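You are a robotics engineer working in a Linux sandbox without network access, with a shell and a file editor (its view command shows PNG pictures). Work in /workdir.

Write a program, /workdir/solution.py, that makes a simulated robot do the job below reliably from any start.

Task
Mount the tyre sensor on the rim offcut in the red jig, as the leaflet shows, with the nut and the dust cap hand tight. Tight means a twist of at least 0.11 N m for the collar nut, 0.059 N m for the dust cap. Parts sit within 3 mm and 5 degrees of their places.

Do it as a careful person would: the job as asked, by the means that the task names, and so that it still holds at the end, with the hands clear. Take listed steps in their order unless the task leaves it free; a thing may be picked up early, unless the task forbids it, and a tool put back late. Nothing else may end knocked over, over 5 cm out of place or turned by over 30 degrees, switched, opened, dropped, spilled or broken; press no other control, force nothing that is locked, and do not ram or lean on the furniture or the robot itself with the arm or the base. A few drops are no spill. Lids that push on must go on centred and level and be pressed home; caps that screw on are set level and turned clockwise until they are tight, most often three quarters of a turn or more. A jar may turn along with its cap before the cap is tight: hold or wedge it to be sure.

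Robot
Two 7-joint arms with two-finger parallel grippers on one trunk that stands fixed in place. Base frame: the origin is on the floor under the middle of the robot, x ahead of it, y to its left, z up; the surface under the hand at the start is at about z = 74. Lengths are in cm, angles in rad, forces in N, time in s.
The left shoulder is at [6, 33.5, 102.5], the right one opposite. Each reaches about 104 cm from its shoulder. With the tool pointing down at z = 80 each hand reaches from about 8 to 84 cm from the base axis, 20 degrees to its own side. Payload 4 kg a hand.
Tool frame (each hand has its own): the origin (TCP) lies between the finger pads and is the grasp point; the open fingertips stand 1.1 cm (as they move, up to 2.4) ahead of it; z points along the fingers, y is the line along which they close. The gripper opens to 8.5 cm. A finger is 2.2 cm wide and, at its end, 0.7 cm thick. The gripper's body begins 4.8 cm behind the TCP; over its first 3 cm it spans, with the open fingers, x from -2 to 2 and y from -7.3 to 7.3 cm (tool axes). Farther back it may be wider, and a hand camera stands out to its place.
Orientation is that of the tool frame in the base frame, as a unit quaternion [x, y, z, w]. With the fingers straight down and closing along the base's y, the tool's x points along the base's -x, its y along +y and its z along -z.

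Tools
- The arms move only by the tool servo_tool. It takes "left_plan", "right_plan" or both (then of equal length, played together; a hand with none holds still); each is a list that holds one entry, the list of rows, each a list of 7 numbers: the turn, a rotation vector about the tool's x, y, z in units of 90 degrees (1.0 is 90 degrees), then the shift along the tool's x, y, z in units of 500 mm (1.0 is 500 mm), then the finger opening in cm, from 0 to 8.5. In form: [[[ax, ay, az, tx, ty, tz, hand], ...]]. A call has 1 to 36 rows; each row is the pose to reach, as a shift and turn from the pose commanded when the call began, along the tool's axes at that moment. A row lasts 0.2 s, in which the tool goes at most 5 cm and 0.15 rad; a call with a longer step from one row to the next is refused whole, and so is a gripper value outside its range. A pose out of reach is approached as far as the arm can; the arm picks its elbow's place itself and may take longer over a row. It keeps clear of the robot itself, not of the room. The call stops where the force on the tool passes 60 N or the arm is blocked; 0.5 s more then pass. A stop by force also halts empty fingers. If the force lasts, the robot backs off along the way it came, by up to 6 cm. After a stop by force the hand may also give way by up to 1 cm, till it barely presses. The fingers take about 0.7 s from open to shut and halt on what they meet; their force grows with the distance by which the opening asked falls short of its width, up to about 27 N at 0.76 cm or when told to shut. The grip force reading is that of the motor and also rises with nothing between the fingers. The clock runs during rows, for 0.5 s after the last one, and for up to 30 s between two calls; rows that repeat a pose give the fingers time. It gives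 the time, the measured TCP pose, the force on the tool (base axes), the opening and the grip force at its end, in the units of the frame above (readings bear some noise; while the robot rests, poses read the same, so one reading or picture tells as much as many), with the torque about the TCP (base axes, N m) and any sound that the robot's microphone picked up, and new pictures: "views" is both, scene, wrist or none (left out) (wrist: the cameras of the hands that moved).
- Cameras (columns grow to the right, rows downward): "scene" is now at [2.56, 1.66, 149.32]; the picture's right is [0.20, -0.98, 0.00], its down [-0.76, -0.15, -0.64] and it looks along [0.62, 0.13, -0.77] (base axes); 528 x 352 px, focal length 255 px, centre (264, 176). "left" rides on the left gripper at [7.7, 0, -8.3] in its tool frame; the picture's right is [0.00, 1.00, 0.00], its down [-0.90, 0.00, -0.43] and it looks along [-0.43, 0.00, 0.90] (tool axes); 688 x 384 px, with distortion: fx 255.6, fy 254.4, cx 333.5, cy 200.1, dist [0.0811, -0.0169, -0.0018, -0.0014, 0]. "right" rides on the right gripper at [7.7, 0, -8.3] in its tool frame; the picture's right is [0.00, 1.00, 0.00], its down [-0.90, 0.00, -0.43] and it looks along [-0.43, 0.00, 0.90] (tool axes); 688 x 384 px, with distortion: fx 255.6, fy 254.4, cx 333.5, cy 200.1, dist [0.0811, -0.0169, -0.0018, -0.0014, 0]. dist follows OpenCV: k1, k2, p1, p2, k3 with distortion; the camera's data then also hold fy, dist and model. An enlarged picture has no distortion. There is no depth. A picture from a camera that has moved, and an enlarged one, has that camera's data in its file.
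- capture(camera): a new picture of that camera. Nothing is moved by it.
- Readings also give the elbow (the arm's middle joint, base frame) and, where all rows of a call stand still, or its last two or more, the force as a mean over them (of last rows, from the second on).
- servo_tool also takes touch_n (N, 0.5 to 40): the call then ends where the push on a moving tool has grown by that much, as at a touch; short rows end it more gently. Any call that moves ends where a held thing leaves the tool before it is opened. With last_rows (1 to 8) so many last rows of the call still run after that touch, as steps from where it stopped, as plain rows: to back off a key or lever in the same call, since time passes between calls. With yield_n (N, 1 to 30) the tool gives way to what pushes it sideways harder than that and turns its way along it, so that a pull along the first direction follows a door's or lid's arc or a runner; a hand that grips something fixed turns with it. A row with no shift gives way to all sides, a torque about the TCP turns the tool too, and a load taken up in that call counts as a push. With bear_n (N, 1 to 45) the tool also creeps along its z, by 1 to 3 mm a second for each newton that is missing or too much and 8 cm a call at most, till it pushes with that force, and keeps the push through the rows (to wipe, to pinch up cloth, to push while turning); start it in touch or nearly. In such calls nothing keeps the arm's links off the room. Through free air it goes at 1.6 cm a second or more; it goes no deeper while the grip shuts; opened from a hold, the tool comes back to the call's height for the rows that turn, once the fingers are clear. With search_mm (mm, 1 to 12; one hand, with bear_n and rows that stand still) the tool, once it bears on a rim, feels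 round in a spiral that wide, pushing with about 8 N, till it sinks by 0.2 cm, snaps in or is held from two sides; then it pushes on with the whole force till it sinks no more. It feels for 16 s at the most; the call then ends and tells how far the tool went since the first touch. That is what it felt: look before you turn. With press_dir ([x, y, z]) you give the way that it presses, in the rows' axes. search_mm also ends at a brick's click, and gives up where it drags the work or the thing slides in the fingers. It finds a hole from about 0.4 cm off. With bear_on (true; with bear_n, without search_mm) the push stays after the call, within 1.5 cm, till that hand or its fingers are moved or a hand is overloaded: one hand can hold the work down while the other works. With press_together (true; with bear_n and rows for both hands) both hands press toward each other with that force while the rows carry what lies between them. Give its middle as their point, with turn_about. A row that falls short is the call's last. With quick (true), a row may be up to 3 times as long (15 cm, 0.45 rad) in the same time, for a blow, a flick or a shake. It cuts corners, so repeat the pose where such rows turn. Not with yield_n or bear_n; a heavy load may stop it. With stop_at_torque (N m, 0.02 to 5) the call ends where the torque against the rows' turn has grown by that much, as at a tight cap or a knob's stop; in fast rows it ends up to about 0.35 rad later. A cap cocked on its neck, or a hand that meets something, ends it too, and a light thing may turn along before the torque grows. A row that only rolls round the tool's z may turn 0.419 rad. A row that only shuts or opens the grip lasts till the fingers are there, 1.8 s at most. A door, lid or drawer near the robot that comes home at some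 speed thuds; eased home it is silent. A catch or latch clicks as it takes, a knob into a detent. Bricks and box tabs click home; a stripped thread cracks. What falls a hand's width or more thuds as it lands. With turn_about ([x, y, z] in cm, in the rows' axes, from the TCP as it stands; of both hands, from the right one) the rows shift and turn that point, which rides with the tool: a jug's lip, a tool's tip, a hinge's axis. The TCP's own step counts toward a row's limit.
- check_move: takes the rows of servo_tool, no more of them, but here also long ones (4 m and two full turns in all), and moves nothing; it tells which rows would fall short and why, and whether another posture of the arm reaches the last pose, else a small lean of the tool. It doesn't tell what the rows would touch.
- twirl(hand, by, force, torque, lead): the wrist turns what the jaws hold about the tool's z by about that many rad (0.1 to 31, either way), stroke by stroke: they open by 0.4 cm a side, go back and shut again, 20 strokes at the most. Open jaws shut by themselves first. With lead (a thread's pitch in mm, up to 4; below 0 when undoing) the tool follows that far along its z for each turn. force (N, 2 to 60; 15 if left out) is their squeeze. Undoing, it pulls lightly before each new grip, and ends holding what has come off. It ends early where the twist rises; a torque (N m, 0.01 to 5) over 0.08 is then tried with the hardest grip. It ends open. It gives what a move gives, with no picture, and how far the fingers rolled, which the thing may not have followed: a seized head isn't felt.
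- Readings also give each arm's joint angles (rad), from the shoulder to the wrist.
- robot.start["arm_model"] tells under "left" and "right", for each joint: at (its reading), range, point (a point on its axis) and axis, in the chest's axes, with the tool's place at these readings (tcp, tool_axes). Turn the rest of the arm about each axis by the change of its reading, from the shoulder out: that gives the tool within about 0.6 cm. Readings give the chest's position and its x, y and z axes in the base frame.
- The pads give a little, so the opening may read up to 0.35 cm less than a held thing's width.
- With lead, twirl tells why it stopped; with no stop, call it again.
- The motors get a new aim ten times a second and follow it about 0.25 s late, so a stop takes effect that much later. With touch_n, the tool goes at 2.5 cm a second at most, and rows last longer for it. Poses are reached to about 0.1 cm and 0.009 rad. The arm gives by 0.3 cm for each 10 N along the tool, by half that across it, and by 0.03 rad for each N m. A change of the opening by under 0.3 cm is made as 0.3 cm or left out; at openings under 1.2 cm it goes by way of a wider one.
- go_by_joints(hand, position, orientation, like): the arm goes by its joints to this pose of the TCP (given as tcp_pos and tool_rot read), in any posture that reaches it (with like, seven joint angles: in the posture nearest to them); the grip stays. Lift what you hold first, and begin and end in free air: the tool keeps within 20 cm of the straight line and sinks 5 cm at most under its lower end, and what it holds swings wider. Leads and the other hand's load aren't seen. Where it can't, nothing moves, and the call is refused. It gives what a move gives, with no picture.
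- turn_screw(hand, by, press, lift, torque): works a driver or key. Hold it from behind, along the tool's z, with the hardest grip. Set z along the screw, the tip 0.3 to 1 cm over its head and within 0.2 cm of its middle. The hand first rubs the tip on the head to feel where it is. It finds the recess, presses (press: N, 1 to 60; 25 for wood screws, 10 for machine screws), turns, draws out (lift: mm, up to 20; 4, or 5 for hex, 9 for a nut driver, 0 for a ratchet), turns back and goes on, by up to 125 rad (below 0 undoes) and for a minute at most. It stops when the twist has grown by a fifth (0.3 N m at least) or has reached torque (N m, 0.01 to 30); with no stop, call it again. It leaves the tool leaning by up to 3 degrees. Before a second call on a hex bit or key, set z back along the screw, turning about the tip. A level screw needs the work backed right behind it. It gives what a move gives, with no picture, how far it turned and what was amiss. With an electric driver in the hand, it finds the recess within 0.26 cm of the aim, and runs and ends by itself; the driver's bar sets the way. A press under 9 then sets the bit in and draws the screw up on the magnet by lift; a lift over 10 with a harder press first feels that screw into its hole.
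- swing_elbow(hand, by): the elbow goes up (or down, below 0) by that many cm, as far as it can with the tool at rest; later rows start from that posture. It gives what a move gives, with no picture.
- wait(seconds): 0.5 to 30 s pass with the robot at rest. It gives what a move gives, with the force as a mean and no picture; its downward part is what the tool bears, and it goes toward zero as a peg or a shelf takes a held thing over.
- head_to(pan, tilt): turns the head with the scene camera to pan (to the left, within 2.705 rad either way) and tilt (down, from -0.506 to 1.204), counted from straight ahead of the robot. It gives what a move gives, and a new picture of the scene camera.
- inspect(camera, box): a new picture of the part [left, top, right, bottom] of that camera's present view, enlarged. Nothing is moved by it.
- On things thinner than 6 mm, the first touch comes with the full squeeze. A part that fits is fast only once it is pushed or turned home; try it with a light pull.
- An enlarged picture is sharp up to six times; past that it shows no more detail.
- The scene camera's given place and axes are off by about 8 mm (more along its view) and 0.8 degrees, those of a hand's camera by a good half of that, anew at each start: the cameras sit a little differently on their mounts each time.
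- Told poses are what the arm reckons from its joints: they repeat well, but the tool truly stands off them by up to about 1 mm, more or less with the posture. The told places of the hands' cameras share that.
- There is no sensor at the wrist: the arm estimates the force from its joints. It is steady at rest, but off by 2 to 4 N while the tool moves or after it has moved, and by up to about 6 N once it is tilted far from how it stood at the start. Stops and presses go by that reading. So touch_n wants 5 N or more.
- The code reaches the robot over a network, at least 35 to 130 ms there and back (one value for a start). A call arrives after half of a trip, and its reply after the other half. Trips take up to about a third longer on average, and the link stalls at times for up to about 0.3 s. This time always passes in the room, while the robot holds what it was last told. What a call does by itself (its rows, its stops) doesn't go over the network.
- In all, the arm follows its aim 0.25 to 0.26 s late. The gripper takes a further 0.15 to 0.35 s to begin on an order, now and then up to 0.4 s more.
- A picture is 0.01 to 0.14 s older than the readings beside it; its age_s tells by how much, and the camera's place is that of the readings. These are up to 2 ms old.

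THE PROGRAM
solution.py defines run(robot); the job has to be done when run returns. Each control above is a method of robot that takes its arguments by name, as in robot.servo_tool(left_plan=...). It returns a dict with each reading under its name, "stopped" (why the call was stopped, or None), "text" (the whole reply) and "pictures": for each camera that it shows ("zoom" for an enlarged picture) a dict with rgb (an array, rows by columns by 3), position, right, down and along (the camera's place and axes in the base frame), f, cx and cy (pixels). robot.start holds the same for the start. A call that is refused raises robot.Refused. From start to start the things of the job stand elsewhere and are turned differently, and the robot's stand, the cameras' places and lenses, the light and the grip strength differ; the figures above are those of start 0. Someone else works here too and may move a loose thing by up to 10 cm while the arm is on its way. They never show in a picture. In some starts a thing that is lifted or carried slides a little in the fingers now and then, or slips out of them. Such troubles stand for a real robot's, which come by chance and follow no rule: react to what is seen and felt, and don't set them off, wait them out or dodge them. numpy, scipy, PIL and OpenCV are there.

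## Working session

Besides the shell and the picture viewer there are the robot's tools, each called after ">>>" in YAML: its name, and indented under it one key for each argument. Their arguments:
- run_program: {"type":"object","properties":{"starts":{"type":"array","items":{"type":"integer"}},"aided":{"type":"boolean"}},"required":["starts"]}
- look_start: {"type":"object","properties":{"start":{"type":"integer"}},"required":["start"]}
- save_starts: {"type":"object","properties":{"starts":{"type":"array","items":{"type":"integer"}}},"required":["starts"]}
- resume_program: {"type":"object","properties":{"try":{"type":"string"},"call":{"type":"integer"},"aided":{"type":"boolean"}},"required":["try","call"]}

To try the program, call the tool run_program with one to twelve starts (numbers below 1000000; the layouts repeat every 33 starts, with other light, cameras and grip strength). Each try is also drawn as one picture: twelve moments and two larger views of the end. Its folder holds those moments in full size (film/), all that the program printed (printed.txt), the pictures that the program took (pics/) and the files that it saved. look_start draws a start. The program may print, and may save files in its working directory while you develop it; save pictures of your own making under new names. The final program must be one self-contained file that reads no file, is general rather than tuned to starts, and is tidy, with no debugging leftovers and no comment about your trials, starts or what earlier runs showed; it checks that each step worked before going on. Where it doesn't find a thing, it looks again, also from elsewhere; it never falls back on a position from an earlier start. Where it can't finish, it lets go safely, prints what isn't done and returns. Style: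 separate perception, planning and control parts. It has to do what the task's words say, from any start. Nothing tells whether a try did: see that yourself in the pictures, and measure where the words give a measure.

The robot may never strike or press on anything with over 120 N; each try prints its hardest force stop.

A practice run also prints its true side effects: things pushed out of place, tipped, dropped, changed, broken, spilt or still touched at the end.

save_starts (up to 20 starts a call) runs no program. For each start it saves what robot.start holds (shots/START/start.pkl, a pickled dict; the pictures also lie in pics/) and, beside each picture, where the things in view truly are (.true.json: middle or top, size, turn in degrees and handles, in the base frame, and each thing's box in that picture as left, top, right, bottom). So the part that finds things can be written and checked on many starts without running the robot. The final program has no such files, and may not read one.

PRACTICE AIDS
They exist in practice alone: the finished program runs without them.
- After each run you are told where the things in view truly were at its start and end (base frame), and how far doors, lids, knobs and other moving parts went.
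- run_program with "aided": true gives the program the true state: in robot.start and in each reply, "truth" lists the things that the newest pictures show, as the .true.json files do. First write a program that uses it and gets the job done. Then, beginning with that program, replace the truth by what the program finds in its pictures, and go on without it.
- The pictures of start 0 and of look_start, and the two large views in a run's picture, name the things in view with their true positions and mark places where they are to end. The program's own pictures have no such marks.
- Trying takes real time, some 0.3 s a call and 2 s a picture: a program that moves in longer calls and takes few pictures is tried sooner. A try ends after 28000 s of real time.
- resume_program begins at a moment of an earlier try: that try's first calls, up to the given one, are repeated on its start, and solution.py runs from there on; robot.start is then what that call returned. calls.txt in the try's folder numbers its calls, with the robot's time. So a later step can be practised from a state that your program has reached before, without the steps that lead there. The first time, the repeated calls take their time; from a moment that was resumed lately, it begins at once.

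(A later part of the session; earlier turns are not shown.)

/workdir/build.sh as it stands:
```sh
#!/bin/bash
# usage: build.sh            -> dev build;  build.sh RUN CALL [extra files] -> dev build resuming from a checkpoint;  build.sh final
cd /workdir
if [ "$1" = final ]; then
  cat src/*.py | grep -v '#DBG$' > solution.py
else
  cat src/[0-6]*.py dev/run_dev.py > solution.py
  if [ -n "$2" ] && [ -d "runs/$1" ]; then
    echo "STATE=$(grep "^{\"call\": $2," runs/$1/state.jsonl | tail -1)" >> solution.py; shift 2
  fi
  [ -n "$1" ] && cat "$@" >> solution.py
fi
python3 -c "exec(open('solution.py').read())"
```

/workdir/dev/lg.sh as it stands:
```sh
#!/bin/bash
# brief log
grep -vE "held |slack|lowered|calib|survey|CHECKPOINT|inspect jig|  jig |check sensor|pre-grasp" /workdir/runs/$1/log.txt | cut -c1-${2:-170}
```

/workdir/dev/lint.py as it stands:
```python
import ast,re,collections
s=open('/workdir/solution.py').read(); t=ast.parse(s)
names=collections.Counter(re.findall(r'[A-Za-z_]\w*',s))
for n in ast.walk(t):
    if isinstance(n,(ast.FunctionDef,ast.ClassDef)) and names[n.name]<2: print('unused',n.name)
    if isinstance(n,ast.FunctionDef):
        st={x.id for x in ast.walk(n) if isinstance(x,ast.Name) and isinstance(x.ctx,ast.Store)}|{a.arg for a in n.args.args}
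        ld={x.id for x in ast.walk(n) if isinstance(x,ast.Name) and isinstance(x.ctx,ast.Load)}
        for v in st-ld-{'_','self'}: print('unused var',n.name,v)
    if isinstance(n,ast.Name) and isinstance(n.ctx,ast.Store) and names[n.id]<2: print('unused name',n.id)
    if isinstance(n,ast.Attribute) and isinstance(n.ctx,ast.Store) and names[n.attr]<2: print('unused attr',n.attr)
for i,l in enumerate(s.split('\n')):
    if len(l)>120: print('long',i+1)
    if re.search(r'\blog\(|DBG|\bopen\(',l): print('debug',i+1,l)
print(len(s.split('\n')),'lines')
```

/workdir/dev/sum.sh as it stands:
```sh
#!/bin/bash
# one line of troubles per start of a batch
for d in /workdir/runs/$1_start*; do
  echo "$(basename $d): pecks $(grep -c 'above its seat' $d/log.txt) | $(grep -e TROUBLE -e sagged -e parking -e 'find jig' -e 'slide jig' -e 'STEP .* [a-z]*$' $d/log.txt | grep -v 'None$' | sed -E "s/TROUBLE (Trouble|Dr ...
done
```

>>> run_program:
  starts: [174,182,2014,2017,2019,184,139,42,86,118,39,73]

```text
start 174: the program ran to its end; ended at 646 s after 211 calls; force stops 0; side effects: none; picture: runs/076_start174/film.png
truly, at the start (base frame, cm): valve jig middle [61.5, 12.6, 78.3], turned -119.0 degrees; upright tyre sensor middle [60.0, 29.0, 78.7], turned -90.0 degrees; sealing grommet middle [68.0, -7.0, 76.3], turned -90.0 degrees; wheel rim offcut middle [70.9, 31.0, 76.9], turned -90.0 degrees; collar nut middle [63.0, -14.0, 76.4], turned -90.0 degrees; dust cap middle [54.0, 2.4, 75.9], turned -168.0 degrees; blue parts board middle [63.0, 9.0, 75.1], turned -90.0 degrees
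truly, at the end (base frame, cm): valve jig middle [61.5, 12.6, 78.3], turned -119.0 degrees; upright tyre sensor middle [61.5, 12.6, 80.5], turned -120.0 degrees; wheel rim offcut middle [61.9, 12.4, 81.4], turned -119.0 degrees; collar nut middle [61.5, 12.6, 81.8], turned -86.0 degrees; dust cap middle [61.5, 12.6, 83.9], turned -158.0 degrees; blue parts board middle [63.0, 9.0, 75.1], turned -90.0 degrees; valve mount leaflet middle [89.8, 9.0, 87.3], turned -90.0 degrees

start 182: the program ran to its end; ended at 682 s after 228 calls; force stops 0; side effects: none; picture: runs/076_start182/film.png
truly, at the start (base frame, cm): valve jig middle [60.0, 11.9, 78.3], turned 87.0 degrees; upright tyre sensor middle [60.0, 29.0, 78.7], turned -90.0 degrees; sealing grommet middle [68.0, -7.0, 76.3], turned -90.0 degrees; wheel rim offcut middle [70.9, 31.0, 76.9], turned -90.0 degrees; collar nut middle [63.0, -14.0, 76.4], turned -90.0 degrees; dust cap middle [53.3, 14.0, 75.9], turned 140.0 degrees; blue parts board middle [63.0, 9.0, 75.1], turned -90.0 degrees
truly, at the end (base frame, cm): valve jig middle [60.0, 11.9, 78.3], turned 87.0 degrees; upright tyre sensor middle [60.0, 11.9, 80.5], turned -93.0 degrees; sealing grommet middle [60.0, 11.9, 80.5], turned -130.0 degrees; wheel rim offcut middle [59.6, 12.0, 81.4], turned 87.0 degrees; collar nut middle [60.0, 11.9, 81.8], turned 143.0 degrees; dust cap middle [60.0, 11.9, 83.9], turned 128.0 degrees; blue parts board middle [63.0, 9.0, 75.1], turned -90.0 degrees; valve mount leaflet middle [89.8, 9.0, 87.3], turned -90.0 degrees

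start 2014: the program ran to its end; ended at 588 s after 187 calls; force stops 0; side effects: none; picture: runs/076_start2014/film.png
truly, at the start (base frame, cm): valve jig middle [66.2, 7.3, 78.3], turned -18.0 degrees; upright tyre sensor middle [60.0, 24.0, 78.7], turned -90.0 degrees; sealing grommet middle [68.0, -12.0, 76.3], turned -90.0 degrees; wheel rim offcut middle [70.9, 26.0, 76.9], turned -90.0 degrees; collar nut middle [59.3, -10.2, 76.0], turned 140.0 degrees; dust cap middle [50.8, -11.8, 75.9], turned -101.0 degrees
truly, at the end (base frame, cm): valve jig middle [66.2, 7.4, 78.3], turned -18.0 degrees; upright tyre sensor middle [66.3, 7.4, 80.5], turned -19.0 degrees; sealing grommet middle [66.3, 7.4, 80.5], turned -55.0 degrees; wheel rim offcut middle [66.4, 7.7, 81.4], turned -19.0 degrees; collar nut middle [66.3, 7.4, 81.8], turned -163.0 degrees; dust cap middle [66.3, 7.4, 83.9], turned -88.0 degrees; blue parts board middle [63.0, 4.0, 75.1], turned -90.0 degrees; valve mount leaflet middle [89.8, 4.0, 87.3], turned -90.0 degrees

start 2017: the program ran to its end; ended at 612 s after 198 calls; force stops 0; side effects: none; picture: runs/076_start2017/film.png
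truly, at the start (base frame, cm): valve jig middle [67.1, 15.0, 78.3], turned -99.0 degrees; upright tyre sensor middle [60.0, 29.0, 78.7], turned -90.0 degrees; sealing grommet middle [68.0, -7.0, 76.3], turned -90.0 degrees; wheel rim offcut middle [70.9, 31.0, 76.9], turned -90.0 degrees; collar nut middle [72.0, -14.2, 76.0], turned 94.0 degrees; dust cap middle [49.9, 0.9, 75.9], turned -79.0 degrees; blue parts board middle [63.0, 9.0, 75.1], turned -90.0 degrees; valve mount leaflet middle [89.8, 9.0, 87.3], turned -90.0 degrees
truly, at the end (base frame, cm): valve jig middle [67.1, 15.0, 78.3], turned -99.0 degrees; upright tyre sensor middle [67.1, 15.1, 80.5], turned -99.0 degrees; sealing grommet middle [67.2, 15.0, 80.5], turned -138.0 degrees; wheel rim offcut middle [67.5, 15.0, 81.4], turned -99.0 degrees; collar nut middle [67.1, 15.1, 81.8], turned 11.0 degrees; dust cap middle [67.1, 15.1, 83.9], turned -47.0 degrees; blue parts board middle [63.0, 9.0, 75.1], turned -90.0 degrees; valve mount leaflet middle [89.8, 9.0, 87.3], turned -90.0 degrees

start 2019: the program ran to its end; ended at 811 s after 269 calls; force stops 0; side effects: none; picture: runs/076_start2019/film.png
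truly, at the start (base frame, cm): valve jig middle [60.5, 11.6, 78.3], turned 61.0 degrees; upright tyre sensor middle [60.0, 29.0, 78.7], turned -90.0 degrees; sealing grommet middle [68.0, -7.0, 76.3], turned -90.0 degrees; wheel rim offcut middle [70.9, 31.0, 76.9], turned -90.0 degrees; collar nut middle [59.5, -4.1, 76.0], turned 151.0 degrees; dust cap middle [48.0, -7.4, 75.9], turned 63.0 degrees; blue parts board middle [63.0, 9.0, 75.1], turned -90.0 degrees
truly, at the end (base frame, cm): valve jig middle [60.5, 11.7, 78.3], turned 60.0 degrees; upright tyre sensor middle [60.5, 11.7, 80.5], turned -120.0 degrees; wheel rim offcut middle [60.2, 11.9, 81.4], turned 60.0 degrees; collar nut middle [60.5, 11.7, 81.8], turned 157.0 degrees; dust cap middle [60.5, 11.7, 83.9], turned 74.0 degrees; blue parts board middle [63.0, 9.0, 75.1], turned -90.0 degrees; valve mount leaflet middle [89.8, 9.0, 87.3], turned -90.0 degrees

start 184: the program ran to its end; ended at 622 s after 201 calls; force stops 0; side effects: none; picture: runs/076_start184/film.png
truly, at the start (base frame, cm): valve jig middle [60.6, -6.4, 78.3], turned 85.0 degrees; upright tyre sensor middle [60.0, 19.0, 78.7], turned -90.0 degrees; sealing grommet middle [68.0, -17.0, 76.3], turned -90.0 degrees; wheel rim offcut middle [70.9, 21.0, 76.9], turned -90.0 degrees; collar nut middle [73.3, -23.3, 76.0], turned -73.0 degrees; dust cap middle [50.0, -3.9, 75.9], turned -50.0 degrees; blue parts board middle [63.0, -1.0, 75.1], turned -90.0 degrees
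truly, at the end (base frame, cm): valve jig middle [60.6, -6.4, 78.3], turned 85.0 degrees; upright tyre sensor middle [60.6, -6.4, 80.5], turned -95.0 degrees; sealing grommet middle [60.6, -6.4, 80.5], turned -133.0 degrees; wheel rim offcut middle [60.2, -6.3, 81.4], turned 85.0 degrees; collar nut middle [60.6, -6.4, 81.8], turned -69.0 degrees; dust cap middle [60.6, -6.4, 83.9], turned -48.0 degrees; blue parts board middle [63.0, -1.0, 75.1], turned -90.0 degrees; valve mount leaflet middle [90.1, 2.8, 87.3], turned -90.0 degrees

start 139: the program ran to its end; ended at 594 s after 191 calls; force stops 0; side effects: none; picture: runs/076_start139/film.png
truly, at the start (base frame, cm): valve jig middle [69.6, 12.9, 78.3], turned 108.0 degrees; upright tyre sensor middle [60.0, 29.0, 78.7], turned -90.0 degrees; sealing grommet middle [68.0, -7.0, 76.3], turned -90.0 degrees; wheel rim offcut middle [70.9, 31.0, 76.9], turned -90.0 degrees; collar nut middle [63.0, -14.0, 76.4], turned -90.0 degrees; dust cap middle [58.0, 17.7, 75.9], turned 152.0 degrees; blue parts board middle [63.0, 9.0, 75.1], turned -90.0 degrees
truly, at the end (base frame, cm): valve jig middle [69.6, 12.9, 78.3], turned 108.0 degrees; upright tyre sensor middle [69.6, 13.0, 80.5], turned -73.0 degrees; sealing grommet middle [69.6, 13.0, 80.5], turned -113.0 degrees; wheel rim offcut middle [69.2, 12.8, 81.4], turned 108.0 degrees; collar nut middle [69.6, 13.0, 81.8], turned -85.0 degrees; dust cap middle [69.6, 13.0, 83.9], turned 167.0 degrees; blue parts board middle [63.0, 9.0, 75.1], turned -90.0 degrees; valve mount leaflet middle [89.8, 9.0, 87.3], turned -90.0 degrees

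start 42: the program ran to its end; ended at 615 s after 188 calls; force stops 0; side effects: none; picture: runs/076_start42/film.png
truly, at the start (base frame, cm): valve jig middle [61.5, 12.6, 78.3], turned -119.0 degrees; upright tyre sensor middle [60.0, 29.0, 78.7], turned -90.0 degrees; sealing grommet middle [68.0, -7.0, 76.3], turned -90.0 degrees; wheel rim offcut middle [70.9, 31.0, 76.9], turned -90.0 degrees; collar nut middle [63.0, -14.0, 76.4], turned -90.0 degrees; dust cap middle [54.0, 2.4, 75.9], turned -168.0 degrees; blue parts board middle [63.0, 9.0, 75.1], turned -90.0 degrees
truly, at the end (base frame, cm): valve jig middle [61.5, 12.6, 78.3], turned -119.0 degrees; upright tyre sensor middle [61.5, 12.7, 80.5], turned -120.0 degrees; sealing grommet middle [61.6, 12.7, 80.5], turned -160.0 degrees; wheel rim offcut middle [61.9, 12.5, 81.4], turned -119.0 degrees; collar nut middle [61.5, 12.7, 81.8], turned -86.0 degrees; dust cap middle [61.5, 12.7, 83.9], turned -156.0 degrees; blue parts board middle [63.0, 9.0, 75.1], turned -90.0 degrees; valve mount leaflet middle [89.8, 9.0, 87.3], turned -90.0 degrees

start 86: the program ran to its end; ended at 598 s after 187 calls; force stops 0; side effects: none; picture: runs/076_start86/film.png
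truly, at the start (base frame, cm): valve jig middle [69.9, 11.0, 78.3], turned -85.0 degrees; upright tyre sensor middle [60.0, 29.0, 78.7], turned -90.0 degrees; sealing grommet middle [68.0, -7.0, 76.3], turned -90.0 degrees; wheel rim offcut middle [70.9, 31.0, 76.9], turned -90.0 degrees; collar nut middle [74.1, -14.6, 76.0], turned 3.0 degrees; dust cap middle [56.9, 23.8, 75.9], turned -8.0 degrees; blue parts board middle [63.0, 9.0, 75.1], turned -90.0 degrees
truly, at the end (base frame, cm): valve jig middle [69.9, 11.1, 78.3], turned -85.0 degrees; upright tyre sensor middle [69.9, 11.1, 80.5], turned -86.0 degrees; sealing grommet middle [70.0, 11.1, 80.5], turned -126.0 degrees; wheel rim offcut middle [70.3, 11.2, 81.4], turned -85.0 degrees; collar nut middle [69.9, 11.1, 81.8], turned -32.0 degrees; dust cap middle [69.9, 11.1, 83.9], turned -55.0 degrees; blue parts board middle [63.0, 9.0, 75.1], turned -90.0 degrees; valve mount leaflet middle [89.8, 9.0, 87.3], turned -90.0 degrees

start 118: the program ran to its end; ended at 643 s after 205 calls; force stops 0; side effects: none; picture: runs/076_start118/film.png
truly, at the start (base frame, cm): valve jig middle [60.6, -6.4, 78.3], turned 85.0 degrees; upright tyre sensor middle [60.0, 19.0, 78.7], turned -90.0 degrees; sealing grommet middle [68.0, -17.0, 76.3], turned -90.0 degrees; wheel rim offcut middle [70.9, 21.0, 76.9], turned -90.0 degrees; collar nut middle [73.3, -23.3, 76.0], turned -73.0 degrees; dust cap middle [50.0, -3.9, 75.9], turned -50.0 degrees; blue parts board middle [63.0, -1.0, 75.1], turned -90.0 degrees
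truly, at the end (base frame, cm): valve jig middle [60.6, -6.3, 78.3], turned 85.0 degrees; upright tyre sensor middle [60.6, -6.3, 80.5], turned -96.0 degrees; sealing grommet middle [60.6, -6.3, 80.5], turned -132.0 degrees; wheel rim offcut middle [60.2, -6.2, 81.4], turned 85.0 degrees; collar nut middle [60.6, -6.3, 81.8], turned -104.0 degrees; dust cap middle [60.6, -6.3, 83.9], turned -67.0 degrees; blue parts board middle [63.0, -1.0, 75.1], turned -90.0 degrees; valve mount leaflet middle [90.1, 2.8, 87.3], turned -90.0 degrees

start 39: the program ran to its end; ended at 643 s after 217 calls; force stops 0; side effects: none; picture: runs/076_start39/film.png
truly, at the start (base frame, cm): valve jig middle [60.5, 11.6, 78.3], turned 61.0 degrees; upright tyre sensor middle [60.0, 29.0, 78.7], turned -90.0 degrees; sealing grommet middle [68.0, -7.0, 76.3], turned -90.0 degrees; wheel rim offcut middle [70.9, 31.0, 76.9], turned -90.0 degrees; collar nut middle [59.5, -4.1, 76.0], turned 151.0 degrees; dust cap middle [48.0, -7.4, 75.9], turned 63.0 degrees; blue parts board middle [63.0, 9.0, 75.1], turned -90.0 degrees
truly, at the end (base frame, cm): valve jig middle [60.5, 11.6, 78.3], turned 61.0 degrees; upright tyre sensor middle [60.5, 11.6, 80.5], turned -120.0 degrees; wheel rim offcut middle [60.1, 11.9, 81.4], turned 60.0 degrees; collar nut middle [60.5, 11.6, 81.8], turned 165.0 degrees; dust cap middle [60.5, 11.6, 83.9], turned 75.0 degrees; blue parts board middle [63.0, 9.0, 75.1], turned -90.0 degrees; valve mount leaflet middle [89.8, 9.0, 87.3], turned -90.0 degrees

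start 73: the program ran to its end; ended at 594 s after 186 calls; force stops 0; side effects: none; picture: runs/076_start73/film.png
truly, at the start (base frame, cm): valve jig middle [69.6, 12.9, 78.3], turned 108.0 degrees; upright tyre sensor middle [60.0, 29.0, 78.7], turned -90.0 degrees; sealing grommet middle [68.0, -7.0, 76.3], turned -90.0 degrees; wheel rim offcut middle [70.9, 31.0, 76.9], turned -90.0 degrees; collar nut middle [63.0, -14.0, 76.4], turned -90.0 degrees; dust cap middle [58.0, 17.7, 75.9], turned 152.0 degrees; blue parts board middle [63.0, 9.0, 75.1], turned -90.0 degrees
truly, at the end (base frame, cm): valve jig middle [69.6, 12.9, 78.3], turned 108.0 degrees; upright tyre sensor middle [69.6, 12.9, 80.5], turned -73.0 degrees; sealing grommet middle [69.6, 12.9, 80.5], turned -111.0 degrees; wheel rim offcut middle [69.2, 12.7, 81.4], turned 108.0 degrees; collar nut middle [69.6, 12.9, 81.8], turned -97.0 degrees; dust cap middle [69.6, 12.8, 83.9], turned 161.0 degrees; blue parts board middle [63.0, 9.0, 75.1], turned -90.0 degrees; valve mount leaflet middle [89.8, 9.0, 87.3], turned -90.0 degrees
```

```bash
cd /workdir && for d in runs/076_start*; do echo "== $d $(grep -c TROUBLE $d/log.txt)"; sed -n '/placing rim/,/fit the rim/p' $d/log.txt | grep "part above\|spiral\|check rim\|TROUBLE\|parking" | cut -c1-125 | head -24; done
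```

```text
== runs/076_start118 1
 85 TROUBLE Dropped('a part slipped out of the fingers') 0.08 [65.84 15.04 89.63]
106   part above its seat by 1.2 [0.02  0.003]
107   spiral 0.05 [-0.07  -0.087] [-1.3 -0.9  0. ] : it sank and bears again, or is held from
115   check rim 0.92 [ 0.07  -0.059  5.369 -0.022 -0.002  0.001]
== runs/076_start139 0
 95   part above its seat by 0.04 [-0.086 -0.069]
103   check rim 0.95 [-0.056 -0.061  5.386 -0.023  0.005  0.001]
== runs/076_start174 1
103   part above its seat by 0.46 [0.056 0.008]
104   spiral -0.0 [ 0.206 -0.002] [-1.1 -0.6  4. ] : it sank and bears again, or is held from
112   check rim 0.9 [-0.09   0.061  5.361 -0.021 -0.003  0.004]
== runs/076_start182 1
 94   part above its seat by 1.08 [ 0.051 -0.056]
 95   spiral 0.43 [0.011 0.294] [-0.5 -1.1  0.6] : it sank and bears again, or is held from
 96   spiral 0.4 [0.051 0.364] [-1.4 -1.4  8.5] 
 97   spiral 0.42 [0.141 0.284] [-1.4  1.2  1.5] : it sank and bears again, or is held from
107   part above its seat by 0.04 [0.066 0.058]
115   check rim 0.91 [-0.068 -0.071  5.424 -0.018  0.005  0.003]
== runs/076_start184 0
 95   part above its seat by 1.09 [ 0.046 -0.079]
 96   spiral 0.45 [0.056 0.251] [-1.   0.7  1.6] : it sank and bears again, or is held from
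 97   spiral 0.4 [-0.044  0.261] [ 1.9 -1.5 -0.1] : it sank and bears again, or is held from
 98   spiral 0.4 [0.096 0.131] [-0.9  0.9  1.1] : it sank and bears again, or is held from
108   part above its seat by -0.03 [0.06  0.024]
116   check rim 0.9 [-0.055 -0.066  5.423 -0.016  0.003  0.005]
== runs/076_start2014 0
 94   part above its seat by 0.02 [-0.047 -0.07 ]
102   check rim 0.87 [ 0.055  0.072  5.345 -0.027 -0.001 -0.002]
== runs/076_start2017 1
 94   part above its seat by 0.5 [-0.051  0.018]
 95   spiral 0.03 [-0.191 -0.032] [ 2.3 -0.4  0.3] : it sank and bears again, or is held from
103   check rim 0.92 [ 0.068 -0.075  5.312 -0.024  0.002  0.   ]
== runs/076_start2019 2
 86 TROUBLE Dropped('a part slipped out of the fingers') 3.76 [65.51 27.42 89.62]
113   part above its seat by 0.46 [ 0.003 -0.037]
114   spiral -0.05 [-0.057  0.003] [ 0.7  0.6 -0.8] : it sank and bears again, or is held from
123   check rim 0.91 [ 0.076  0.038  5.341 -0.022 -0.006  0.006]
== runs/076_start39 1
 85 TROUBLE Dropped('a part slipped out of the fingers') 4.33 [61.47 24.68 89.6 ]
106   part above its seat by 0.4 [-0.018 -0.026]
107   spiral 0.35 [-0.238 -0.036] [ 0.6  0.8 -1.8] : it sank and bears again, or is held from
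108   spiral -0.13 [-0.098  0.024] [ 2.4 -0.6  7.3] 
117   check rim 0.91 [ 0.063  0.029  5.358 -0.02  -0.001 -0.016]
== runs/076_start42 0
 93   part above its seat by 0.5 [-0.035 -0.016]
 94   spiral 0.49 [-0.225 -0.006] [0.6 1.2 1.3] : it sank and bears again, or is held from
 95   spiral 0.48 [-0.005  0.004] [-2.6  0.7  0.3] : it sank and bears again, or is held from
 96   spiral -0.08 [-0.175 -0.016] [-0.6  1.3  0.1] : it sank and bears again, or is held from
104   check rim 0.89 [ 0.063 -0.082  5.379 -0.022  0.002 -0.001]
== runs/076_start73 0
 94   part above its seat by 0.07 [ 0.034 -0.059]
102   check rim 0.93 [-0.006 -0.058  5.353 -0.025 -0.     0.   ]
== runs/076_start86 0
 93   part above its seat by -0.01 [-0.012 -0.031]
101   check rim 0.9 [-0.007  0.069  5.353 -0.017 -0.004  0.004]
```

```bash
cd /workdir && ./build.sh final && python3 dev/lint.py | grep -v "np.log"; cp solution.py final_v2.py; ./build.sh
```

```text
1891 lines
```

>>> run_program:
  starts: [2026,2027,2028,2029,2030,2031,2032,2033,2034,2035,2036,2037]

```text
start 2026: the program ran to its end; ended at 709 s after 260 calls; force stops 0; side effects: none; picture: runs/077_start2026/film.png
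truly, at the start (base frame, cm): valve jig middle [72.1, 3.9, 78.3], turned 121.0 degrees; upright tyre sensor middle [60.0, 29.0, 78.7], turned -90.0 degrees; sealing grommet middle [68.0, -7.0, 76.3], turned -90.0 degrees; wheel rim offcut middle [70.9, 31.0, 76.9], turned -90.0 degrees; collar nut middle [63.0, -14.0, 76.4], turned -90.0 degrees; dust cap middle [52.4, 17.0, 75.9], turned -63.0 degrees; blue parts board middle [63.0, 9.0, 75.1], turned -90.0 degrees
truly, at the end (base frame, cm): valve jig middle [70.6, 4.6, 78.3], turned 122.0 degrees; upright tyre sensor middle [70.6, 4.6, 80.5], turned -59.0 degrees; sealing grommet middle [70.6, 4.6, 80.5], turned -97.0 degrees; wheel rim offcut middle [70.2, 4.4, 81.4], turned 122.0 degrees; collar nut middle [70.6, 4.6, 81.8], turned -92.0 degrees; dust cap middle [70.6, 4.6, 83.9], turned -70.0 degrees; blue parts board middle [63.0, 9.0, 75.1], turned -90.0 degrees; valve mount leaflet middle [89.8, 9.0, 87.3], turned -90.0 degrees

start 2027: the program ran to its end; ended at 601 s after 183 calls; force stops 0; side effects: none; picture: runs/077_start2027/film.png
truly, at the start (base frame, cm): valve jig middle [70.2, 10.6, 78.3], turned 105.0 degrees; upright tyre sensor middle [60.0, 29.0, 78.7], turned -90.0 degrees; sealing grommet middle [68.0, -7.0, 76.3], turned -90.0 degrees; wheel rim offcut middle [70.9, 31.0, 76.9], turned -90.0 degrees; collar nut middle [63.0, -14.0, 76.4], turned -90.0 degrees; dust cap middle [49.7, 2.4, 75.9], turned 179.0 degrees; blue parts board middle [63.0, 9.0, 75.1], turned -90.0 degrees; valve mount leaflet middle [89.8, 9.0, 87.3], turned -90.0 degrees
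truly, at the end (base frame, cm): valve jig middle [70.2, 10.6, 78.3], turned 105.0 degrees; upright tyre sensor middle [70.2, 10.6, 80.5], turned -75.0 degrees; sealing grommet middle [70.2, 10.6, 80.5], turned -112.0 degrees; wheel rim offcut middle [69.8, 10.5, 81.4], turned 105.0 degrees; collar nut middle [70.2, 10.6, 81.8], turned -81.0 degrees; dust cap middle [70.2, 10.6, 83.9], turned -158.0 degrees; blue parts board middle [63.0, 9.0, 75.1], turned -90.0 degrees; valve mount leaflet middle [89.8, 9.0, 87.3], turned -90.0 degrees

start 2028: the program ran to its end; ended at 1188 s after 408 calls; force stops 0; side effects: rim offcut was dropped, not set down; picture: runs/077_start2028/film.png
truly, at the start (base frame, cm): valve jig middle [60.4, 13.4, 78.3], turned -77.0 degrees; upright tyre sensor middle [60.0, 29.0, 78.7], turned -90.0 degrees; sealing grommet middle [68.0, -7.0, 76.3], turned -90.0 degrees; wheel rim offcut middle [70.9, 31.0, 76.9], turned -90.0 degrees; collar nut middle [63.0, -14.0, 76.4], turned -90.0 degrees; dust cap middle [50.1, 20.4, 75.9], turned -127.0 degrees; blue parts board middle [63.0, 9.0, 75.1], turned -90.0 degrees
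truly, at the end (base frame, cm): valve jig middle [60.0, 15.7, 78.3], turned -76.0 degrees; upright tyre sensor middle [60.0, 15.7, 80.5], turned -76.0 degrees; sealing grommet middle [60.0, 15.7, 80.5], turned -119.0 degrees; wheel rim offcut middle [44.6, 12.6, 74.9], turned 86.0 degrees; collar nut middle [63.0, -14.0, 76.4], turned -90.0 degrees; dust cap middle [50.1, 20.4, 75.9], turned -127.0 degrees; blue parts board middle [63.0, 9.0, 75.1], turned -90.0 degrees; valve mount leaflet middle [89.8, 9.0, 87.3], turned -90.0 degrees
Stopped, as the fingers did not close on the rim. Not done: fit the rim, tighten the collar nut, tighten the dust cap, put the jig back.

start 2029: the program ran to its end; ended at 3551 s after 822 calls; force stops 0; side effects: none; picture: runs/077_start2029/film.png
truly, at the start (base frame, cm): valve jig middle [68.8, 11.9, 78.3], turned 96.0 degrees; upright tyre sensor middle [65.0, 34.0, 78.7], turned -90.0 degrees; sealing grommet middle [73.0, -2.0, 76.3], turned -90.0 degrees; wheel rim offcut middle [75.9, 36.0, 76.9], turned -90.0 degrees; collar nut middle [68.0, -9.0, 76.4], turned -90.0 degrees; dust cap middle [53.0, 4.0, 75.9], turned -47.0 degrees; blue parts board middle [68.0, 14.0, 75.1], turned -90.0 degrees
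truly, at the end (base frame, cm): valve jig middle [68.8, 11.9, 78.3], turned 96.0 degrees; upright tyre sensor middle [43.8, 15.1, 74.8], turned -111.0 degrees; sealing grommet middle [73.0, -2.0, 76.3], turned -90.0 degrees; collar nut middle [68.0, -9.0, 76.4], turned -90.0 degrees; dust cap middle [53.0, 4.0, 75.9], turned -47.0 degrees; blue parts board middle [68.0, 14.0, 75.1], turned -90.0 degrees
Stopped, as the sensor is nowhere to be seen. Not done: fit the sensor, fit the grommet, fit the rim, tighten the collar nut, tighten the dust cap, put the jig back.

start 2030: the program ran to its end; ended at 606 s after 209 calls; force stops 0; side effects: none; picture: runs/077_start2030/film.png
truly, at the start (base frame, cm): valve jig middle [60.0, 11.9, 78.3], turned 87.0 degrees; upright tyre sensor middle [60.0, 29.0, 78.7], turned -90.0 degrees; sealing grommet middle [68.0, -7.0, 76.3], turned -90.0 degrees; wheel rim offcut middle [70.9, 31.0, 76.9], turned -90.0 degrees; collar nut middle [63.0, -14.0, 76.4], turned -90.0 degrees; dust cap middle [53.3, 14.0, 75.9], turned 140.0 degrees; blue parts board middle [63.0, 9.0, 75.1], turned -90.0 degrees
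truly, at the end (base frame, cm): valve jig middle [60.0, 11.9, 78.3], turned 87.0 degrees; upright tyre sensor middle [60.0, 11.9, 80.5], turned -94.0 degrees; wheel rim offcut middle [59.6, 11.9, 81.4], turned 87.0 degrees; collar nut middle [60.0, 11.9, 81.8], turned -95.0 degrees; dust cap middle [60.0, 11.9, 83.9], turned 162.0 degrees; blue parts board middle [63.0, 9.0, 75.1], turned -90.0 degrees; valve mount leaflet middle [89.8, 9.0, 87.3], turned -90.0 degrees

start 2031: the program ran to its end; ended at 589 s after 183 calls; force stops 0; side effects: none; picture: runs/077_start2031/film.png
truly, at the start (base frame, cm): valve jig middle [68.6, 1.9, 78.3], turned 176.0 degrees; upright tyre sensor middle [65.0, 29.0, 78.7], turned -90.0 degrees; sealing grommet middle [73.0, -7.0, 76.3], turned -90.0 degrees; wheel rim offcut middle [75.9, 31.0, 76.9], turned -90.0 degrees; collar nut middle [68.0, -14.0, 76.4], turned -90.0 degrees; dust cap middle [61.8, -14.6, 75.9], turned -73.0 degrees; blue parts board middle [68.0, 9.0, 75.1], turned -90.0 degrees
truly, at the end (base frame, cm): valve jig middle [68.6, 2.0, 78.3], turned 176.0 degrees; upright tyre sensor middle [68.6, 1.9, 80.5], turned -5.0 degrees; sealing grommet middle [68.6, 1.9, 80.5], turned -63.0 degrees; wheel rim offcut middle [68.6, 1.5, 81.4], turned 175.0 degrees; collar nut middle [68.6, 1.9, 81.8], turned -113.0 degrees; dust cap middle [68.6, 1.9, 83.9], turned -62.0 degrees; blue parts board middle [68.0, 9.0, 75.1], turned -90.0 degrees; valve mount leaflet middle [94.8, 9.0, 87.3], turned -90.0 degrees

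start 2032: the program ran to its end; ended at 652 s after 216 calls; force stops 0; side effects: none; picture: runs/077_start2032/film.png
truly, at the start (base frame, cm): valve jig middle [60.6, -6.4, 78.3], turned 85.0 degrees; upright tyre sensor middle [60.0, 19.0, 78.7], turned -90.0 degrees; sealing grommet middle [68.0, -17.0, 76.3], turned -90.0 degrees; wheel rim offcut middle [70.9, 21.0, 76.9], turned -90.0 degrees; collar nut middle [73.3, -23.3, 76.0], turned -73.0 degrees; dust cap middle [50.0, -3.9, 75.9], turned -50.0 degrees; blue parts board middle [63.0, -1.0, 75.1], turned -90.0 degrees; valve mount leaflet middle [90.1, 2.8, 87.3], turned -90.0 degrees
truly, at the end (base frame, cm): valve jig middle [60.6, -6.4, 78.3], turned 85.0 degrees; upright tyre sensor middle [60.6, -6.3, 80.5], turned -96.0 degrees; wheel rim offcut middle [60.2, -6.3, 81.4], turned 85.0 degrees; collar nut middle [60.6, -6.3, 81.8], turned -107.0 degrees; dust cap middle [60.6, -6.3, 83.9], turned -53.0 degrees; blue parts board middle [63.0, -1.0, 75.1], turned -90.0 degrees; valve mount leaflet middle [90.1, 2.8, 87.3], turned -90.0 degrees

start 2033: the program ran to its end; ended at 742 s after 228 calls; force stops 0; side effects: none; picture: runs/077_start2033/film.png
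truly, at the start (base frame, cm): valve jig middle [69.9, 11.0, 78.3], turned -85.0 degrees; upright tyre sensor middle [60.0, 29.0, 78.7], turned -90.0 degrees; sealing grommet middle [68.0, -7.0, 76.3], turned -90.0 degrees; wheel rim offcut middle [70.9, 31.0, 76.9], turned -90.0 degrees; collar nut middle [74.1, -14.6, 76.0], turned 3.0 degrees; dust cap middle [56.9, 23.8, 75.9], turned -8.0 degrees; blue parts board middle [63.0, 9.0, 75.1], turned -90.0 degrees
truly, at the end (base frame, cm): valve jig middle [69.9, 11.0, 78.3], turned -85.0 degrees; upright tyre sensor middle [69.9, 11.1, 80.5], turned -86.0 degrees; sealing grommet middle [70.0, 11.1, 80.5], turned -125.0 degrees; wheel rim offcut middle [70.3, 11.1, 81.4], turned -86.0 degrees; collar nut middle [69.9, 11.1, 81.8], turned -40.0 degrees; dust cap middle [70.0, 11.1, 83.9], turned -46.0 degrees; blue parts board middle [63.0, 9.0, 75.1], turned -90.0 degrees; valve mount leaflet middle [89.8, 9.0, 87.3], turned -90.0 degrees

start 2034: the program ran to its end; ended at 604 s after 192 calls; force stops 0; side effects: none; picture: runs/077_start2034/film.png
truly, at the start (base frame, cm): valve jig middle [66.4, 5.2, 78.3], turned 49.0 degrees; upright tyre sensor middle [60.0, 19.0, 78.7], turned -90.0 degrees; sealing grommet middle [68.0, -17.0, 76.3], turned -90.0 degrees; wheel rim offcut middle [70.9, 21.0, 76.9], turned -90.0 degrees; collar nut middle [63.0, -24.0, 76.4], turned -90.0 degrees; dust cap middle [53.8, -3.3, 75.9], turned 178.0 degrees; blue parts board middle [63.0, -1.0, 75.1], turned -90.0 degrees
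truly, at the end (base frame, cm): valve jig middle [66.4, 5.2, 78.3], turned 49.0 degrees; upright tyre sensor middle [66.4, 5.2, 80.5], turned 48.0 degrees; sealing grommet middle [66.4, 5.2, 80.5], turned 4.0 degrees; wheel rim offcut middle [66.1, 5.5, 81.4], turned 48.0 degrees; collar nut middle [66.4, 5.2, 81.8], turned -99.0 degrees; dust cap middle [66.4, 5.2, 83.9], turned -167.0 degrees; blue parts board middle [63.0, -1.0, 75.1], turned -90.0 degrees; valve mount leaflet middle [89.8, -1.0, 87.3], turned -90.0 degrees

start 2035: the program ran to its end; ended at 595 s after 182 calls; force stops 0; side effects: none; picture: runs/077_start2035/film.png
truly, at the start (base frame, cm): valve jig middle [70.1, 5.7, 78.3], turned -63.0 degrees; upright tyre sensor middle [65.0, 24.0, 78.7], turned -90.0 degrees; sealing grommet middle [73.0, -12.0, 76.3], turned -90.0 degrees; wheel rim offcut middle [75.9, 26.0, 76.9], turned -90.0 degrees; collar nut middle [79.4, -18.4, 76.0], turned 14.0 degrees; dust cap middle [55.0, 0.6, 75.9], turned -118.0 degrees; blue parts board middle [68.0, 4.0, 75.1], turned -90.0 degrees
truly, at the end (base frame, cm): valve jig middle [70.1, 5.8, 78.3], turned -63.0 degrees; upright tyre sensor middle [70.1, 5.8, 80.5], turned -64.0 degrees; sealing grommet middle [70.1, 5.8, 80.5], turned -121.0 degrees; wheel rim offcut middle [70.4, 6.0, 81.4], turned -64.0 degrees; collar nut middle [70.1, 5.8, 81.8], turned -41.0 degrees; dust cap middle [70.1, 5.8, 83.9], turned -100.0 degrees; blue parts board middle [68.0, 4.0, 75.1], turned -90.0 degrees; valve mount leaflet middle [94.8, 4.0, 87.3], turned -90.0 degrees

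start 2036: the program ran to its end; ended at 607 s after 189 calls; force stops 0; side effects: none; picture: runs/077_start2036/film.png
truly, at the start (base frame, cm): valve jig middle [62.9, 11.8, 78.3], turned -131.0 degrees; upright tyre sensor middle [60.0, 29.0, 78.7], turned -90.0 degrees; sealing grommet middle [68.0, -7.0, 76.3], turned -90.0 degrees; wheel rim offcut middle [70.9, 31.0, 76.9], turned -90.0 degrees; collar nut middle [73.1, -13.6, 76.0], turned 156.0 degrees; dust cap middle [50.8, 6.1, 75.9], turned -103.0 degrees; blue parts board middle [63.0, 9.0, 75.1], turned -90.0 degrees; valve mount leaflet middle [89.8, 9.0, 87.3], turned -90.0 degrees
truly, at the end (base frame, cm): valve jig middle [62.9, 11.8, 78.3], turned -132.0 degrees; upright tyre sensor middle [62.9, 11.8, 80.5], turned 48.0 degrees; sealing grommet middle [62.9, 11.8, 80.5], turned 8.0 degrees; wheel rim offcut middle [63.2, 11.5, 81.4], turned -132.0 degrees; collar nut middle [62.9, 11.8, 81.8], turned 152.0 degrees; dust cap middle [62.9, 11.8, 83.9], turned -89.0 degrees; blue parts board middle [63.0, 9.0, 75.1], turned -90.0 degrees; valve mount leaflet middle [89.8, 9.0, 87.3], turned -90.0 degrees

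start 2037: the program ran to its end; ended at 784 s after 323 calls; force stops 0; side effects: none; picture: runs/077_start2037/film.png
truly, at the start (base frame, cm): valve jig middle [65.8, 8.6, 78.3], turned -75.0 degrees; upright tyre sensor middle [65.0, 34.0, 78.7], turned -90.0 degrees; sealing grommet middle [73.0, -2.0, 76.3], turned -90.0 degrees; wheel rim offcut middle [75.9, 36.0, 76.9], turned -90.0 degrees; collar nut middle [68.0, -9.0, 76.4], turned -90.0 degrees; dust cap middle [57.7, 5.5, 75.9], turned 109.0 degrees
truly, at the end (base frame, cm): valve jig middle [65.7, 8.8, 78.3], turned -75.0 degrees; upright tyre sensor middle [65.7, 8.8, 80.5], turned -76.0 degrees; sealing grommet middle [65.7, 8.8, 80.5], turned -136.0 degrees; wheel rim offcut middle [66.1, 8.8, 81.4], turned -75.0 degrees; collar nut middle [65.7, 8.8, 81.8], turned -104.0 degrees; dust cap middle [65.7, 8.8, 83.9], turned 98.0 degrees; blue parts board middle [68.0, 14.0, 75.1], turned -90.0 degrees; valve mount leaflet middle [94.8, 14.0, 87.3], turned -90.0 degrees
```

```bash
cd /workdir && dev/sum.sh 077 | cut -c1-420
```

```text
077_start2026: pecks 16 |  21 slide jig ; 74 parking sensor ;144 ('slip') 0.0 ;
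077_start2027: pecks 5 | 
077_start2028: pecks 2 |  85 ('slip') 0.0 ;108 ('slip') 4.51 ;120 parking rim ;142 find jig ;144 find jig ;149 find jig ;151 find jig ;152 ('slip') 0.83 ;168 find jig ;170 find jig ;171 ('slip') 1.6 ;188 find jig ;190 find jig ;195 find jig ;197 find jig ;201 ('slip') 0.0 ;218 ('the fingers met something on the way to the rim') 6.69 ;229 ('the fingers met something on the way to the rim') 6.72 ;241 ('the fingers met 
077_start2029: pecks 0 |  33 ('slip') 0.0 ; 51 parking sensor ; 70 parking sensor ; 71 ('slip') 1.48 ;103 ('the sensor moved') 8.06 ;165 ('the sensor is nowhere to be seen') 8.53 ;231 ('the sensor is nowhere to be seen') 8.53 ;293 ('the sensor is nowhere to be seen') 8.53 ;355 ('the sensor is nowhere to be seen') 8.53 ;385 ('the sensor moved') 8.03 ;451 ('the sensor is nowhere to be seen') 8.53 ;513 ('the sensor is n
077_start2030: pecks 5 | 155 ('the dust cap moved') 2.83 ;
077_start2031: pecks 5 | 
077_start2032: pecks 5 |  57 ('the fingers did not close on the grommet') 1.27 ;163 ('the dust cap moved') 2.83 ;
077_start2033: pecks 5 | 107 ('the collar nut moved') 2.81 ;
077_start2034: pecks 5 | 
077_start2035: pecks 5 | 
077_start2036: pecks 5 | 
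077_start2037: pecks 32 |  74 sagged 0.58 ;197 ('slip') 0.0 ;209 ('slip') 4.52 ;
```

```bash
cd /workdir; dev/lg.sh 077_start2029 210 | head -48
```

```text
  1 STEP move the right arm aside None
 21 STEP find the jig None
 26   flat sensor [(198, 0.8, array([65.059, 34.035,  0.06 , -0.003, -0.   ,  1.573]))]
 26 taking sensor 0 [65.055 34.038 75.141  0.     0.     1.573] [65.055 34.038 78.89   0.     0.     1.573]
 31   gripped 1.44 [-0.006 -0.001  0.031  0.004  0.001  0.004] [ 0.3  2.7 -1.2]
 32 placing sensor 0.09 [68.85  11.966 80.659 -0.001 -0.004  1.666]
 33 TROUBLE Dropped('a part slipped out of the fingers') 0.0 [68.92 11.9  89.56]
 39   flat sensor [(0, 0.0, array([  0.   ,   0.   , -75.141,   0.   ,   0.   ,   0.   ]))]
 39   leaning sensor [(0, 0.0, array([  0.   ,   0.   , -75.141,   0.   ,   0.   ,   0.   ])), (-76, -0.05, array([71.546, 14.016, -3.171,  0.017, -0.057,  1.284]))]
 41 candidate sensor 0.61 [72.125 14.043 76.315  1.241  1.117  1.145]
 45   flat sensor [(206, 0.77, array([72.021, 14.061,  2.726,  1.461,  1.392,  0.878]))]
 45   leaning sensor [(206, 0.77, array([72.021, 14.061,  2.726,  1.461,  1.392,  0.878])), (205, 0.76, array([72.021, 14.064,  2.743,  1.46 ,  1.394,  0.875]))]
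 46 taking sensor 1 [72.021 14.061 77.867  1.461  1.392  0.878] [73.462 14.012 79.1   -0.088  0.025  3.029]
 50   gripped 6.7 [-0.036  0.039 -0.026  0.001  0.    -0.007] [ 0.6  0.9 -3. ]
 51 parking sensor [58.    23.5   75.891  1.571  0.     0.   ] [57.998 22.607 77.555 -0.33  -0.001  1.578]
 64   flat sensor [(208, 0.77, array([58.099, 23.687,  0.785,  1.572, -0.017,  0.021]))]
 64   leaning sensor [(209, 0.77, array([58.097, 23.687,  0.786,  1.573, -0.019,  0.024])), (209, 0.77, array([58.098, 23.687,  0.785,  1.572, -0.017,  0.022]))]
 64 taking sensor 1 [58.097 23.687 75.928  1.573 -0.019  0.024] [58.075 20.851 77.044  0.873 -0.017  4.728]
 69   gripped 6.73 [ 0.02  -0.02  -0.17   0.002  0.004 -0.001] [ 1.6  2.5 -0.2]
 70 parking sensor [56.5   20.5   75.141  0.     0.    -1.047] [57.584 21.121 78.093 -0.346  0.604  3.665]
 71    !! heard: thud
 71 TROUBLE Dropped('a part slipped out of the fingers') 1.48 [57.8  20.96 89.64]
 77   flat sensor [(0, 0.0, array([  0.   ,   0.   , -75.141,   0.   ,   0.   ,   0.   ]))]
 77   leaning sensor [(0, 0.0, array([  0.   ,   0.   , -75.141,   0.   ,   0.   ,   0.   ]))]
 79 candidate sensor 0.38 [49.381 16.299 75.814  1.547 -0.307 -0.314]
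 83   flat sensor [(46, 0.53, array([47.596, 14.244,  0.715,  0.998, -1.393, -1.552]))]
 83   leaning sensor [(46, 0.53, array([47.596, 14.244,  0.715,  0.998, -1.393, -1.552])), (37, 0.5, array([47.264, 13.832, -0.072,  1.137, -1.615, -1.412]))]
 83 candidate sensor 0.3 [47.995 14.68  75.947  1.076 -1.398 -1.394]
 87   flat sensor [(25, 0.47, array([47.209, 13.845, -0.307,  1.022, -1.474, -1.491]))]
 87   leaning sensor [(30, 0.48, array([47.213, 13.838, -0.289,  1.03 , -1.479, -1.491])), (30, 0.48, array([47.199, 13.838, -0.353,  1.024, -1.46 , -1.508]))]
 91   flat sensor [(0, 0.0, array([  0.   ,   0.   , -75.141,   0.   ,   0.   ,   0.   ]))]
 91   leaning sensor [(0, 0.0, array([  0.   ,   0.   , -75.141,   0.   ,   0.   ,   0.   ]))]
 93 candidate sensor 0.7 [47.389 13.539 75.368  0.995 -1.484 -1.464]
 97   flat sensor [(17, 0.46, array([47.216, 13.842, -0.308,  1.001, -1.483, -1.476]))]
 97   leaning sensor [(19, 0.46, array([47.21 , 13.831, -0.327,  1.027, -1.472, -1.503])), (17, 0.46, array([47.216, 13.842, -0.308,  1.001, -1.483, -1.476]))]
 97 candidate sensor 0.42 [43.373 11.293 76.16   0.325  2.056  2.074]
101   flat sensor [(30, 0.47, array([47.197, 13.873, -0.373,  0.973, -1.451, -1.486]))]
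101   leaning sensor [(30, 0.47, array([47.197, 13.873, -0.373,  0.973, -1.451, -1.485])), (30, 0.47, array([47.197, 13.873, -0.373,  0.973, -1.451, -1.486]))]
101 taking sensor 1 [47.596 14.244 75.857  0.998 -1.393 -1.552] [45.867 14.838 77.687 -0.032 -0.193  2.766]
103 TROUBLE Trouble('the sensor is no longer where it was') 8.06 [45.82 14.85 81.68]
109   flat sensor [(22, 0.46, array([47.218, 13.846, -0.307,  1.016, -1.477, -1.486]))]
109   leaning sensor [(23, 0.46, array([47.22 , 13.849, -0.301,  1.011, -1.48 , -1.479])), (23, 0.46, array([47.218, 13.848, -0.308,  1.011, -1.478, -1.482]))]
111 candidate sensor 0.7 [47.449 13.65  75.551  1.021 -1.501 -1.471]
115   flat sensor [(17, 0.45, array([47.206, 13.842, -0.345,  1.002, -1.487, -1.473]))]
115   leaning sensor [(20, 0.46, array([47.208, 13.843, -0.328,  1.013, -1.489, -1.475])), (17, 0.45, array([47.207, 13.844, -0.332, -1.383, -0.919,  0.941]))]
119   flat sensor [(0, 0.0, array([  0.   ,   0.   , -75.141,   0.   ,   0.   ,   0.   ]))]
119   leaning sensor [(0, 0.0, array([  0.   ,   0.   , -75.141,   0.   ,   0.   ,   0.   ])), (-29, 0.06, array([67.351, 18.396, -0.62 ,  1.55 ,  0.122,  0.041]))]
121 candidate sensor 0.91 [47.5   13.223 75.775  1.01  -1.48  -1.473]
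```

```bash
cd /workdir && dev/lg.sh 077_start2028 190 | grep -v "leaning" | sed -n '12,75p'
```

```text
 57 placing grommet 0.95 [60.323 13.978 82.18  -0.293 -0.069  1.791]
 66   part above its seat by -0.07 [ 0.043 -0.014]
 74   check grommet 0.75 [ 0.062  0.074  4.982 -0.006  0.021  0.857]
 74 STEP fit the grommet None
 78   flat rim [(371, 0.95, array([70.505, 30.935,  0.897, -0.005,  0.003, -1.572]))]
 78 taking rim 0 [70.511 30.936 75.97  -0.    -0.    -1.572] [70.921 30.935 77.318  0.    -0.     1.57 ]
 83   gripped 5.57 [ 0.016  0.038 -0.029 -0.001 -0.004  0.004] [-0.4 -1.3  0.5]
 84 placing rim 0.06 [60.868 13.379 81.783  0.004  0.002  1.788]
 85    !! heard: thud
 85 TROUBLE Dropped('a part slipped out of the fingers') 0.0 [64.29 24.62 89.5 ]
 91   flat rim [(0, 0.0, array([  0.   ,   0.   , -75.076,   0.   ,   0.   ,   0.   ]))]
 93 candidate rim 0.81 [68.302 29.844 75.522  0.009  0.017 -1.569]
 97   flat rim [(373, 0.96, array([68.257, 29.655,  0.901, -0.005,  0.003, -1.58 ]))]
 97 taking rim 0 [68.262 29.656 75.974 -0.    -0.    -1.58 ] [68.672 29.652 77.322  0.    -0.     1.561]
102   gripped 5.6 [ 0.013 -0.261 -0.504  0.011  0.003 -0.002] [2.  0.8 6.2]
103 placing rim 0.06 [60.849 13.377 82.255 -0.    -0.012  1.794]
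108 TROUBLE Dropped('a part slipped out of the fingers') 4.51 [60.81 13.35 86.48]
114   flat rim [(305, 0.8, array([60.689, 13.515,  6.032, -0.353,  0.272, -1.397]))]
115 taking rim 0 [60.709 13.528 81.365 -0.442  0.35  -1.385] [61.734 13.95  82.422 -0.305  0.47   1.776]
119   gripped 5.73 [-0.002  0.033 -0.024  0.001  0.001 -0.003] [-1.9  0.9  1. ]
120 parking rim [57.69  39.585 76.905  0.     0.3    0.   ] [57.896 39.994 78.391  0.001  0.099  3.145]
132   flat rim [(303, 0.88, array([57.625, 39.455,  0.15 ,  0.055, -0.004,  0.006]))]
132 taking rim 2 [57.621 39.397 75.076  0.     0.     0.006] [57.618 39.807 77.054 -0.     0.     3.147]
136   gripped 5.57 [ 0.007 -0.009 -0.047 -0.002 -0.002 -0.001] [-1.9 -1.6 -0.1]
137 placing rim 0.06 [60.876 13.406 82.431  0.002  0.002  1.796]
142 find jig []
144 find jig [(0.64, array([60.468, 13.456, 74.842,  0.02 , -0.02 , -1.358]))]
144 placing rim 0.07 [60.852 13.474 82.419  0.001  0.003  1.784]
149 find jig []
151 find jig [(0.65, array([60.454, 13.447, 74.857,  0.019, -0.018, -1.358]))]
151 placing rim 0.07 [60.829 13.456 82.411  0.001  0.002  1.784]
152    !! heard: thud
152 TROUBLE Dropped('a part slipped out of the fingers') 0.83 [48.73  2.6  93.43]
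158   flat rim [(333, 0.89, array([51.076,  3.302,  0.045, -0.002,  0.004, -0.628]))]
158 taking rim 2 [51.081  3.302 75.076  0.     0.    -0.628] [51.322  3.634 77.054  0.     0.     2.513]
162   gripped 5.57 [-0.038  0.002 -0.028  0.001  0.002 -0.004] [-2.1 -0.4  0.7]
163 placing rim 0.06 [60.905 13.539 82.412 -0.002 -0.001  1.788]
168 find jig []
170 find jig [(0.66, array([60.476, 13.456, 74.895,  0.02 , -0.02 , -1.359]))]
170 placing rim 0.07 [60.853 13.516 82.399 -0.003  0.003  1.782]
171 TROUBLE Dropped('a part slipped out of the fingers') 1.6 [49.92  9.89 90.19]
177   flat rim [(291, 0.87, array([49.518,  8.566,  0.245,  0.061, -0.029, -0.993]))]
178 taking rim 2 [49.462  8.525 75.076  0.     0.    -0.993] [49.805  8.749 77.054  0.     0.     2.149]
182   gripped 5.57 [ 0.014  0.013 -0.032  0.     0.004 -0.004] [-1.  -0.6  0.4]
183 placing rim 0.06 [60.848 13.392 82.416 -0.004 -0.001  1.796]
188 find jig []
190 find jig [(0.66, array([60.463, 13.414, 74.874,  0.018, -0.02 , -1.358]))]
190 placing rim 0.07 [60.847 13.421 82.402 -0.005  0.002  1.784]
195 find jig []
197 find jig [(0.66, array([60.437, 13.455, 74.881,  0.018, -0.02 , -1.359]))]
197 placing rim 0.07 [60.827 13.446 82.388 -0.005  0.002  1.782]
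201    !! heard: thud
201 TROUBLE Dropped('a part slipped out of the fingers') 0.0 [ 54.52   7.12 101.38]
207   flat rim [(0, 0.0, array([  0.   ,   0.   , -75.076,   0.   ,   0.   ,   0.   ]))]
209 candidate rim 0.9 [61.405  2.514 75.242 -0.025 -0.002  0.085]
213   flat rim [(307, 0.89, array([61.445,  2.564,  0.185,  0.069, -0.004,  0.09 ]))]
214 taking rim 6 [61.444  2.491 75.076  0.     0.     0.09 ] [56.727  2.478 77.128  0.054 -0.598  3.231]
218 TROUBLE Trouble('the fingers met something on the way to the rim') 6.69 [56.72  2.63 77.97]
224   flat rim [(311, 0.87, array([61.466,  2.593,  0.215,  0.066,  0.003,  0.088]))]
225 taking rim 10 [61.472  2.523 75.076  0.     0.     0.088] [65.283  3.272 77.163 -0.018  0.199  3.23 ]
229 TROUBLE Trouble('the fingers met something on the way to the rim') 6.72 [65.28  3.31 78.1 ]
235   flat rim [(311, 0.87, array([61.471,  2.595,  0.09 ,  0.007,  0.005,  0.088]))]
236 taking rim 6 [61.476  2.588 75.076  0.     0.     0.088] [56.759  2.585 77.128  0.052 -0.598  0.088]
241 TROUBLE Trouble('the fingers met something on the way to the rim') 6.72 [56.81  2.54 78.02]
```

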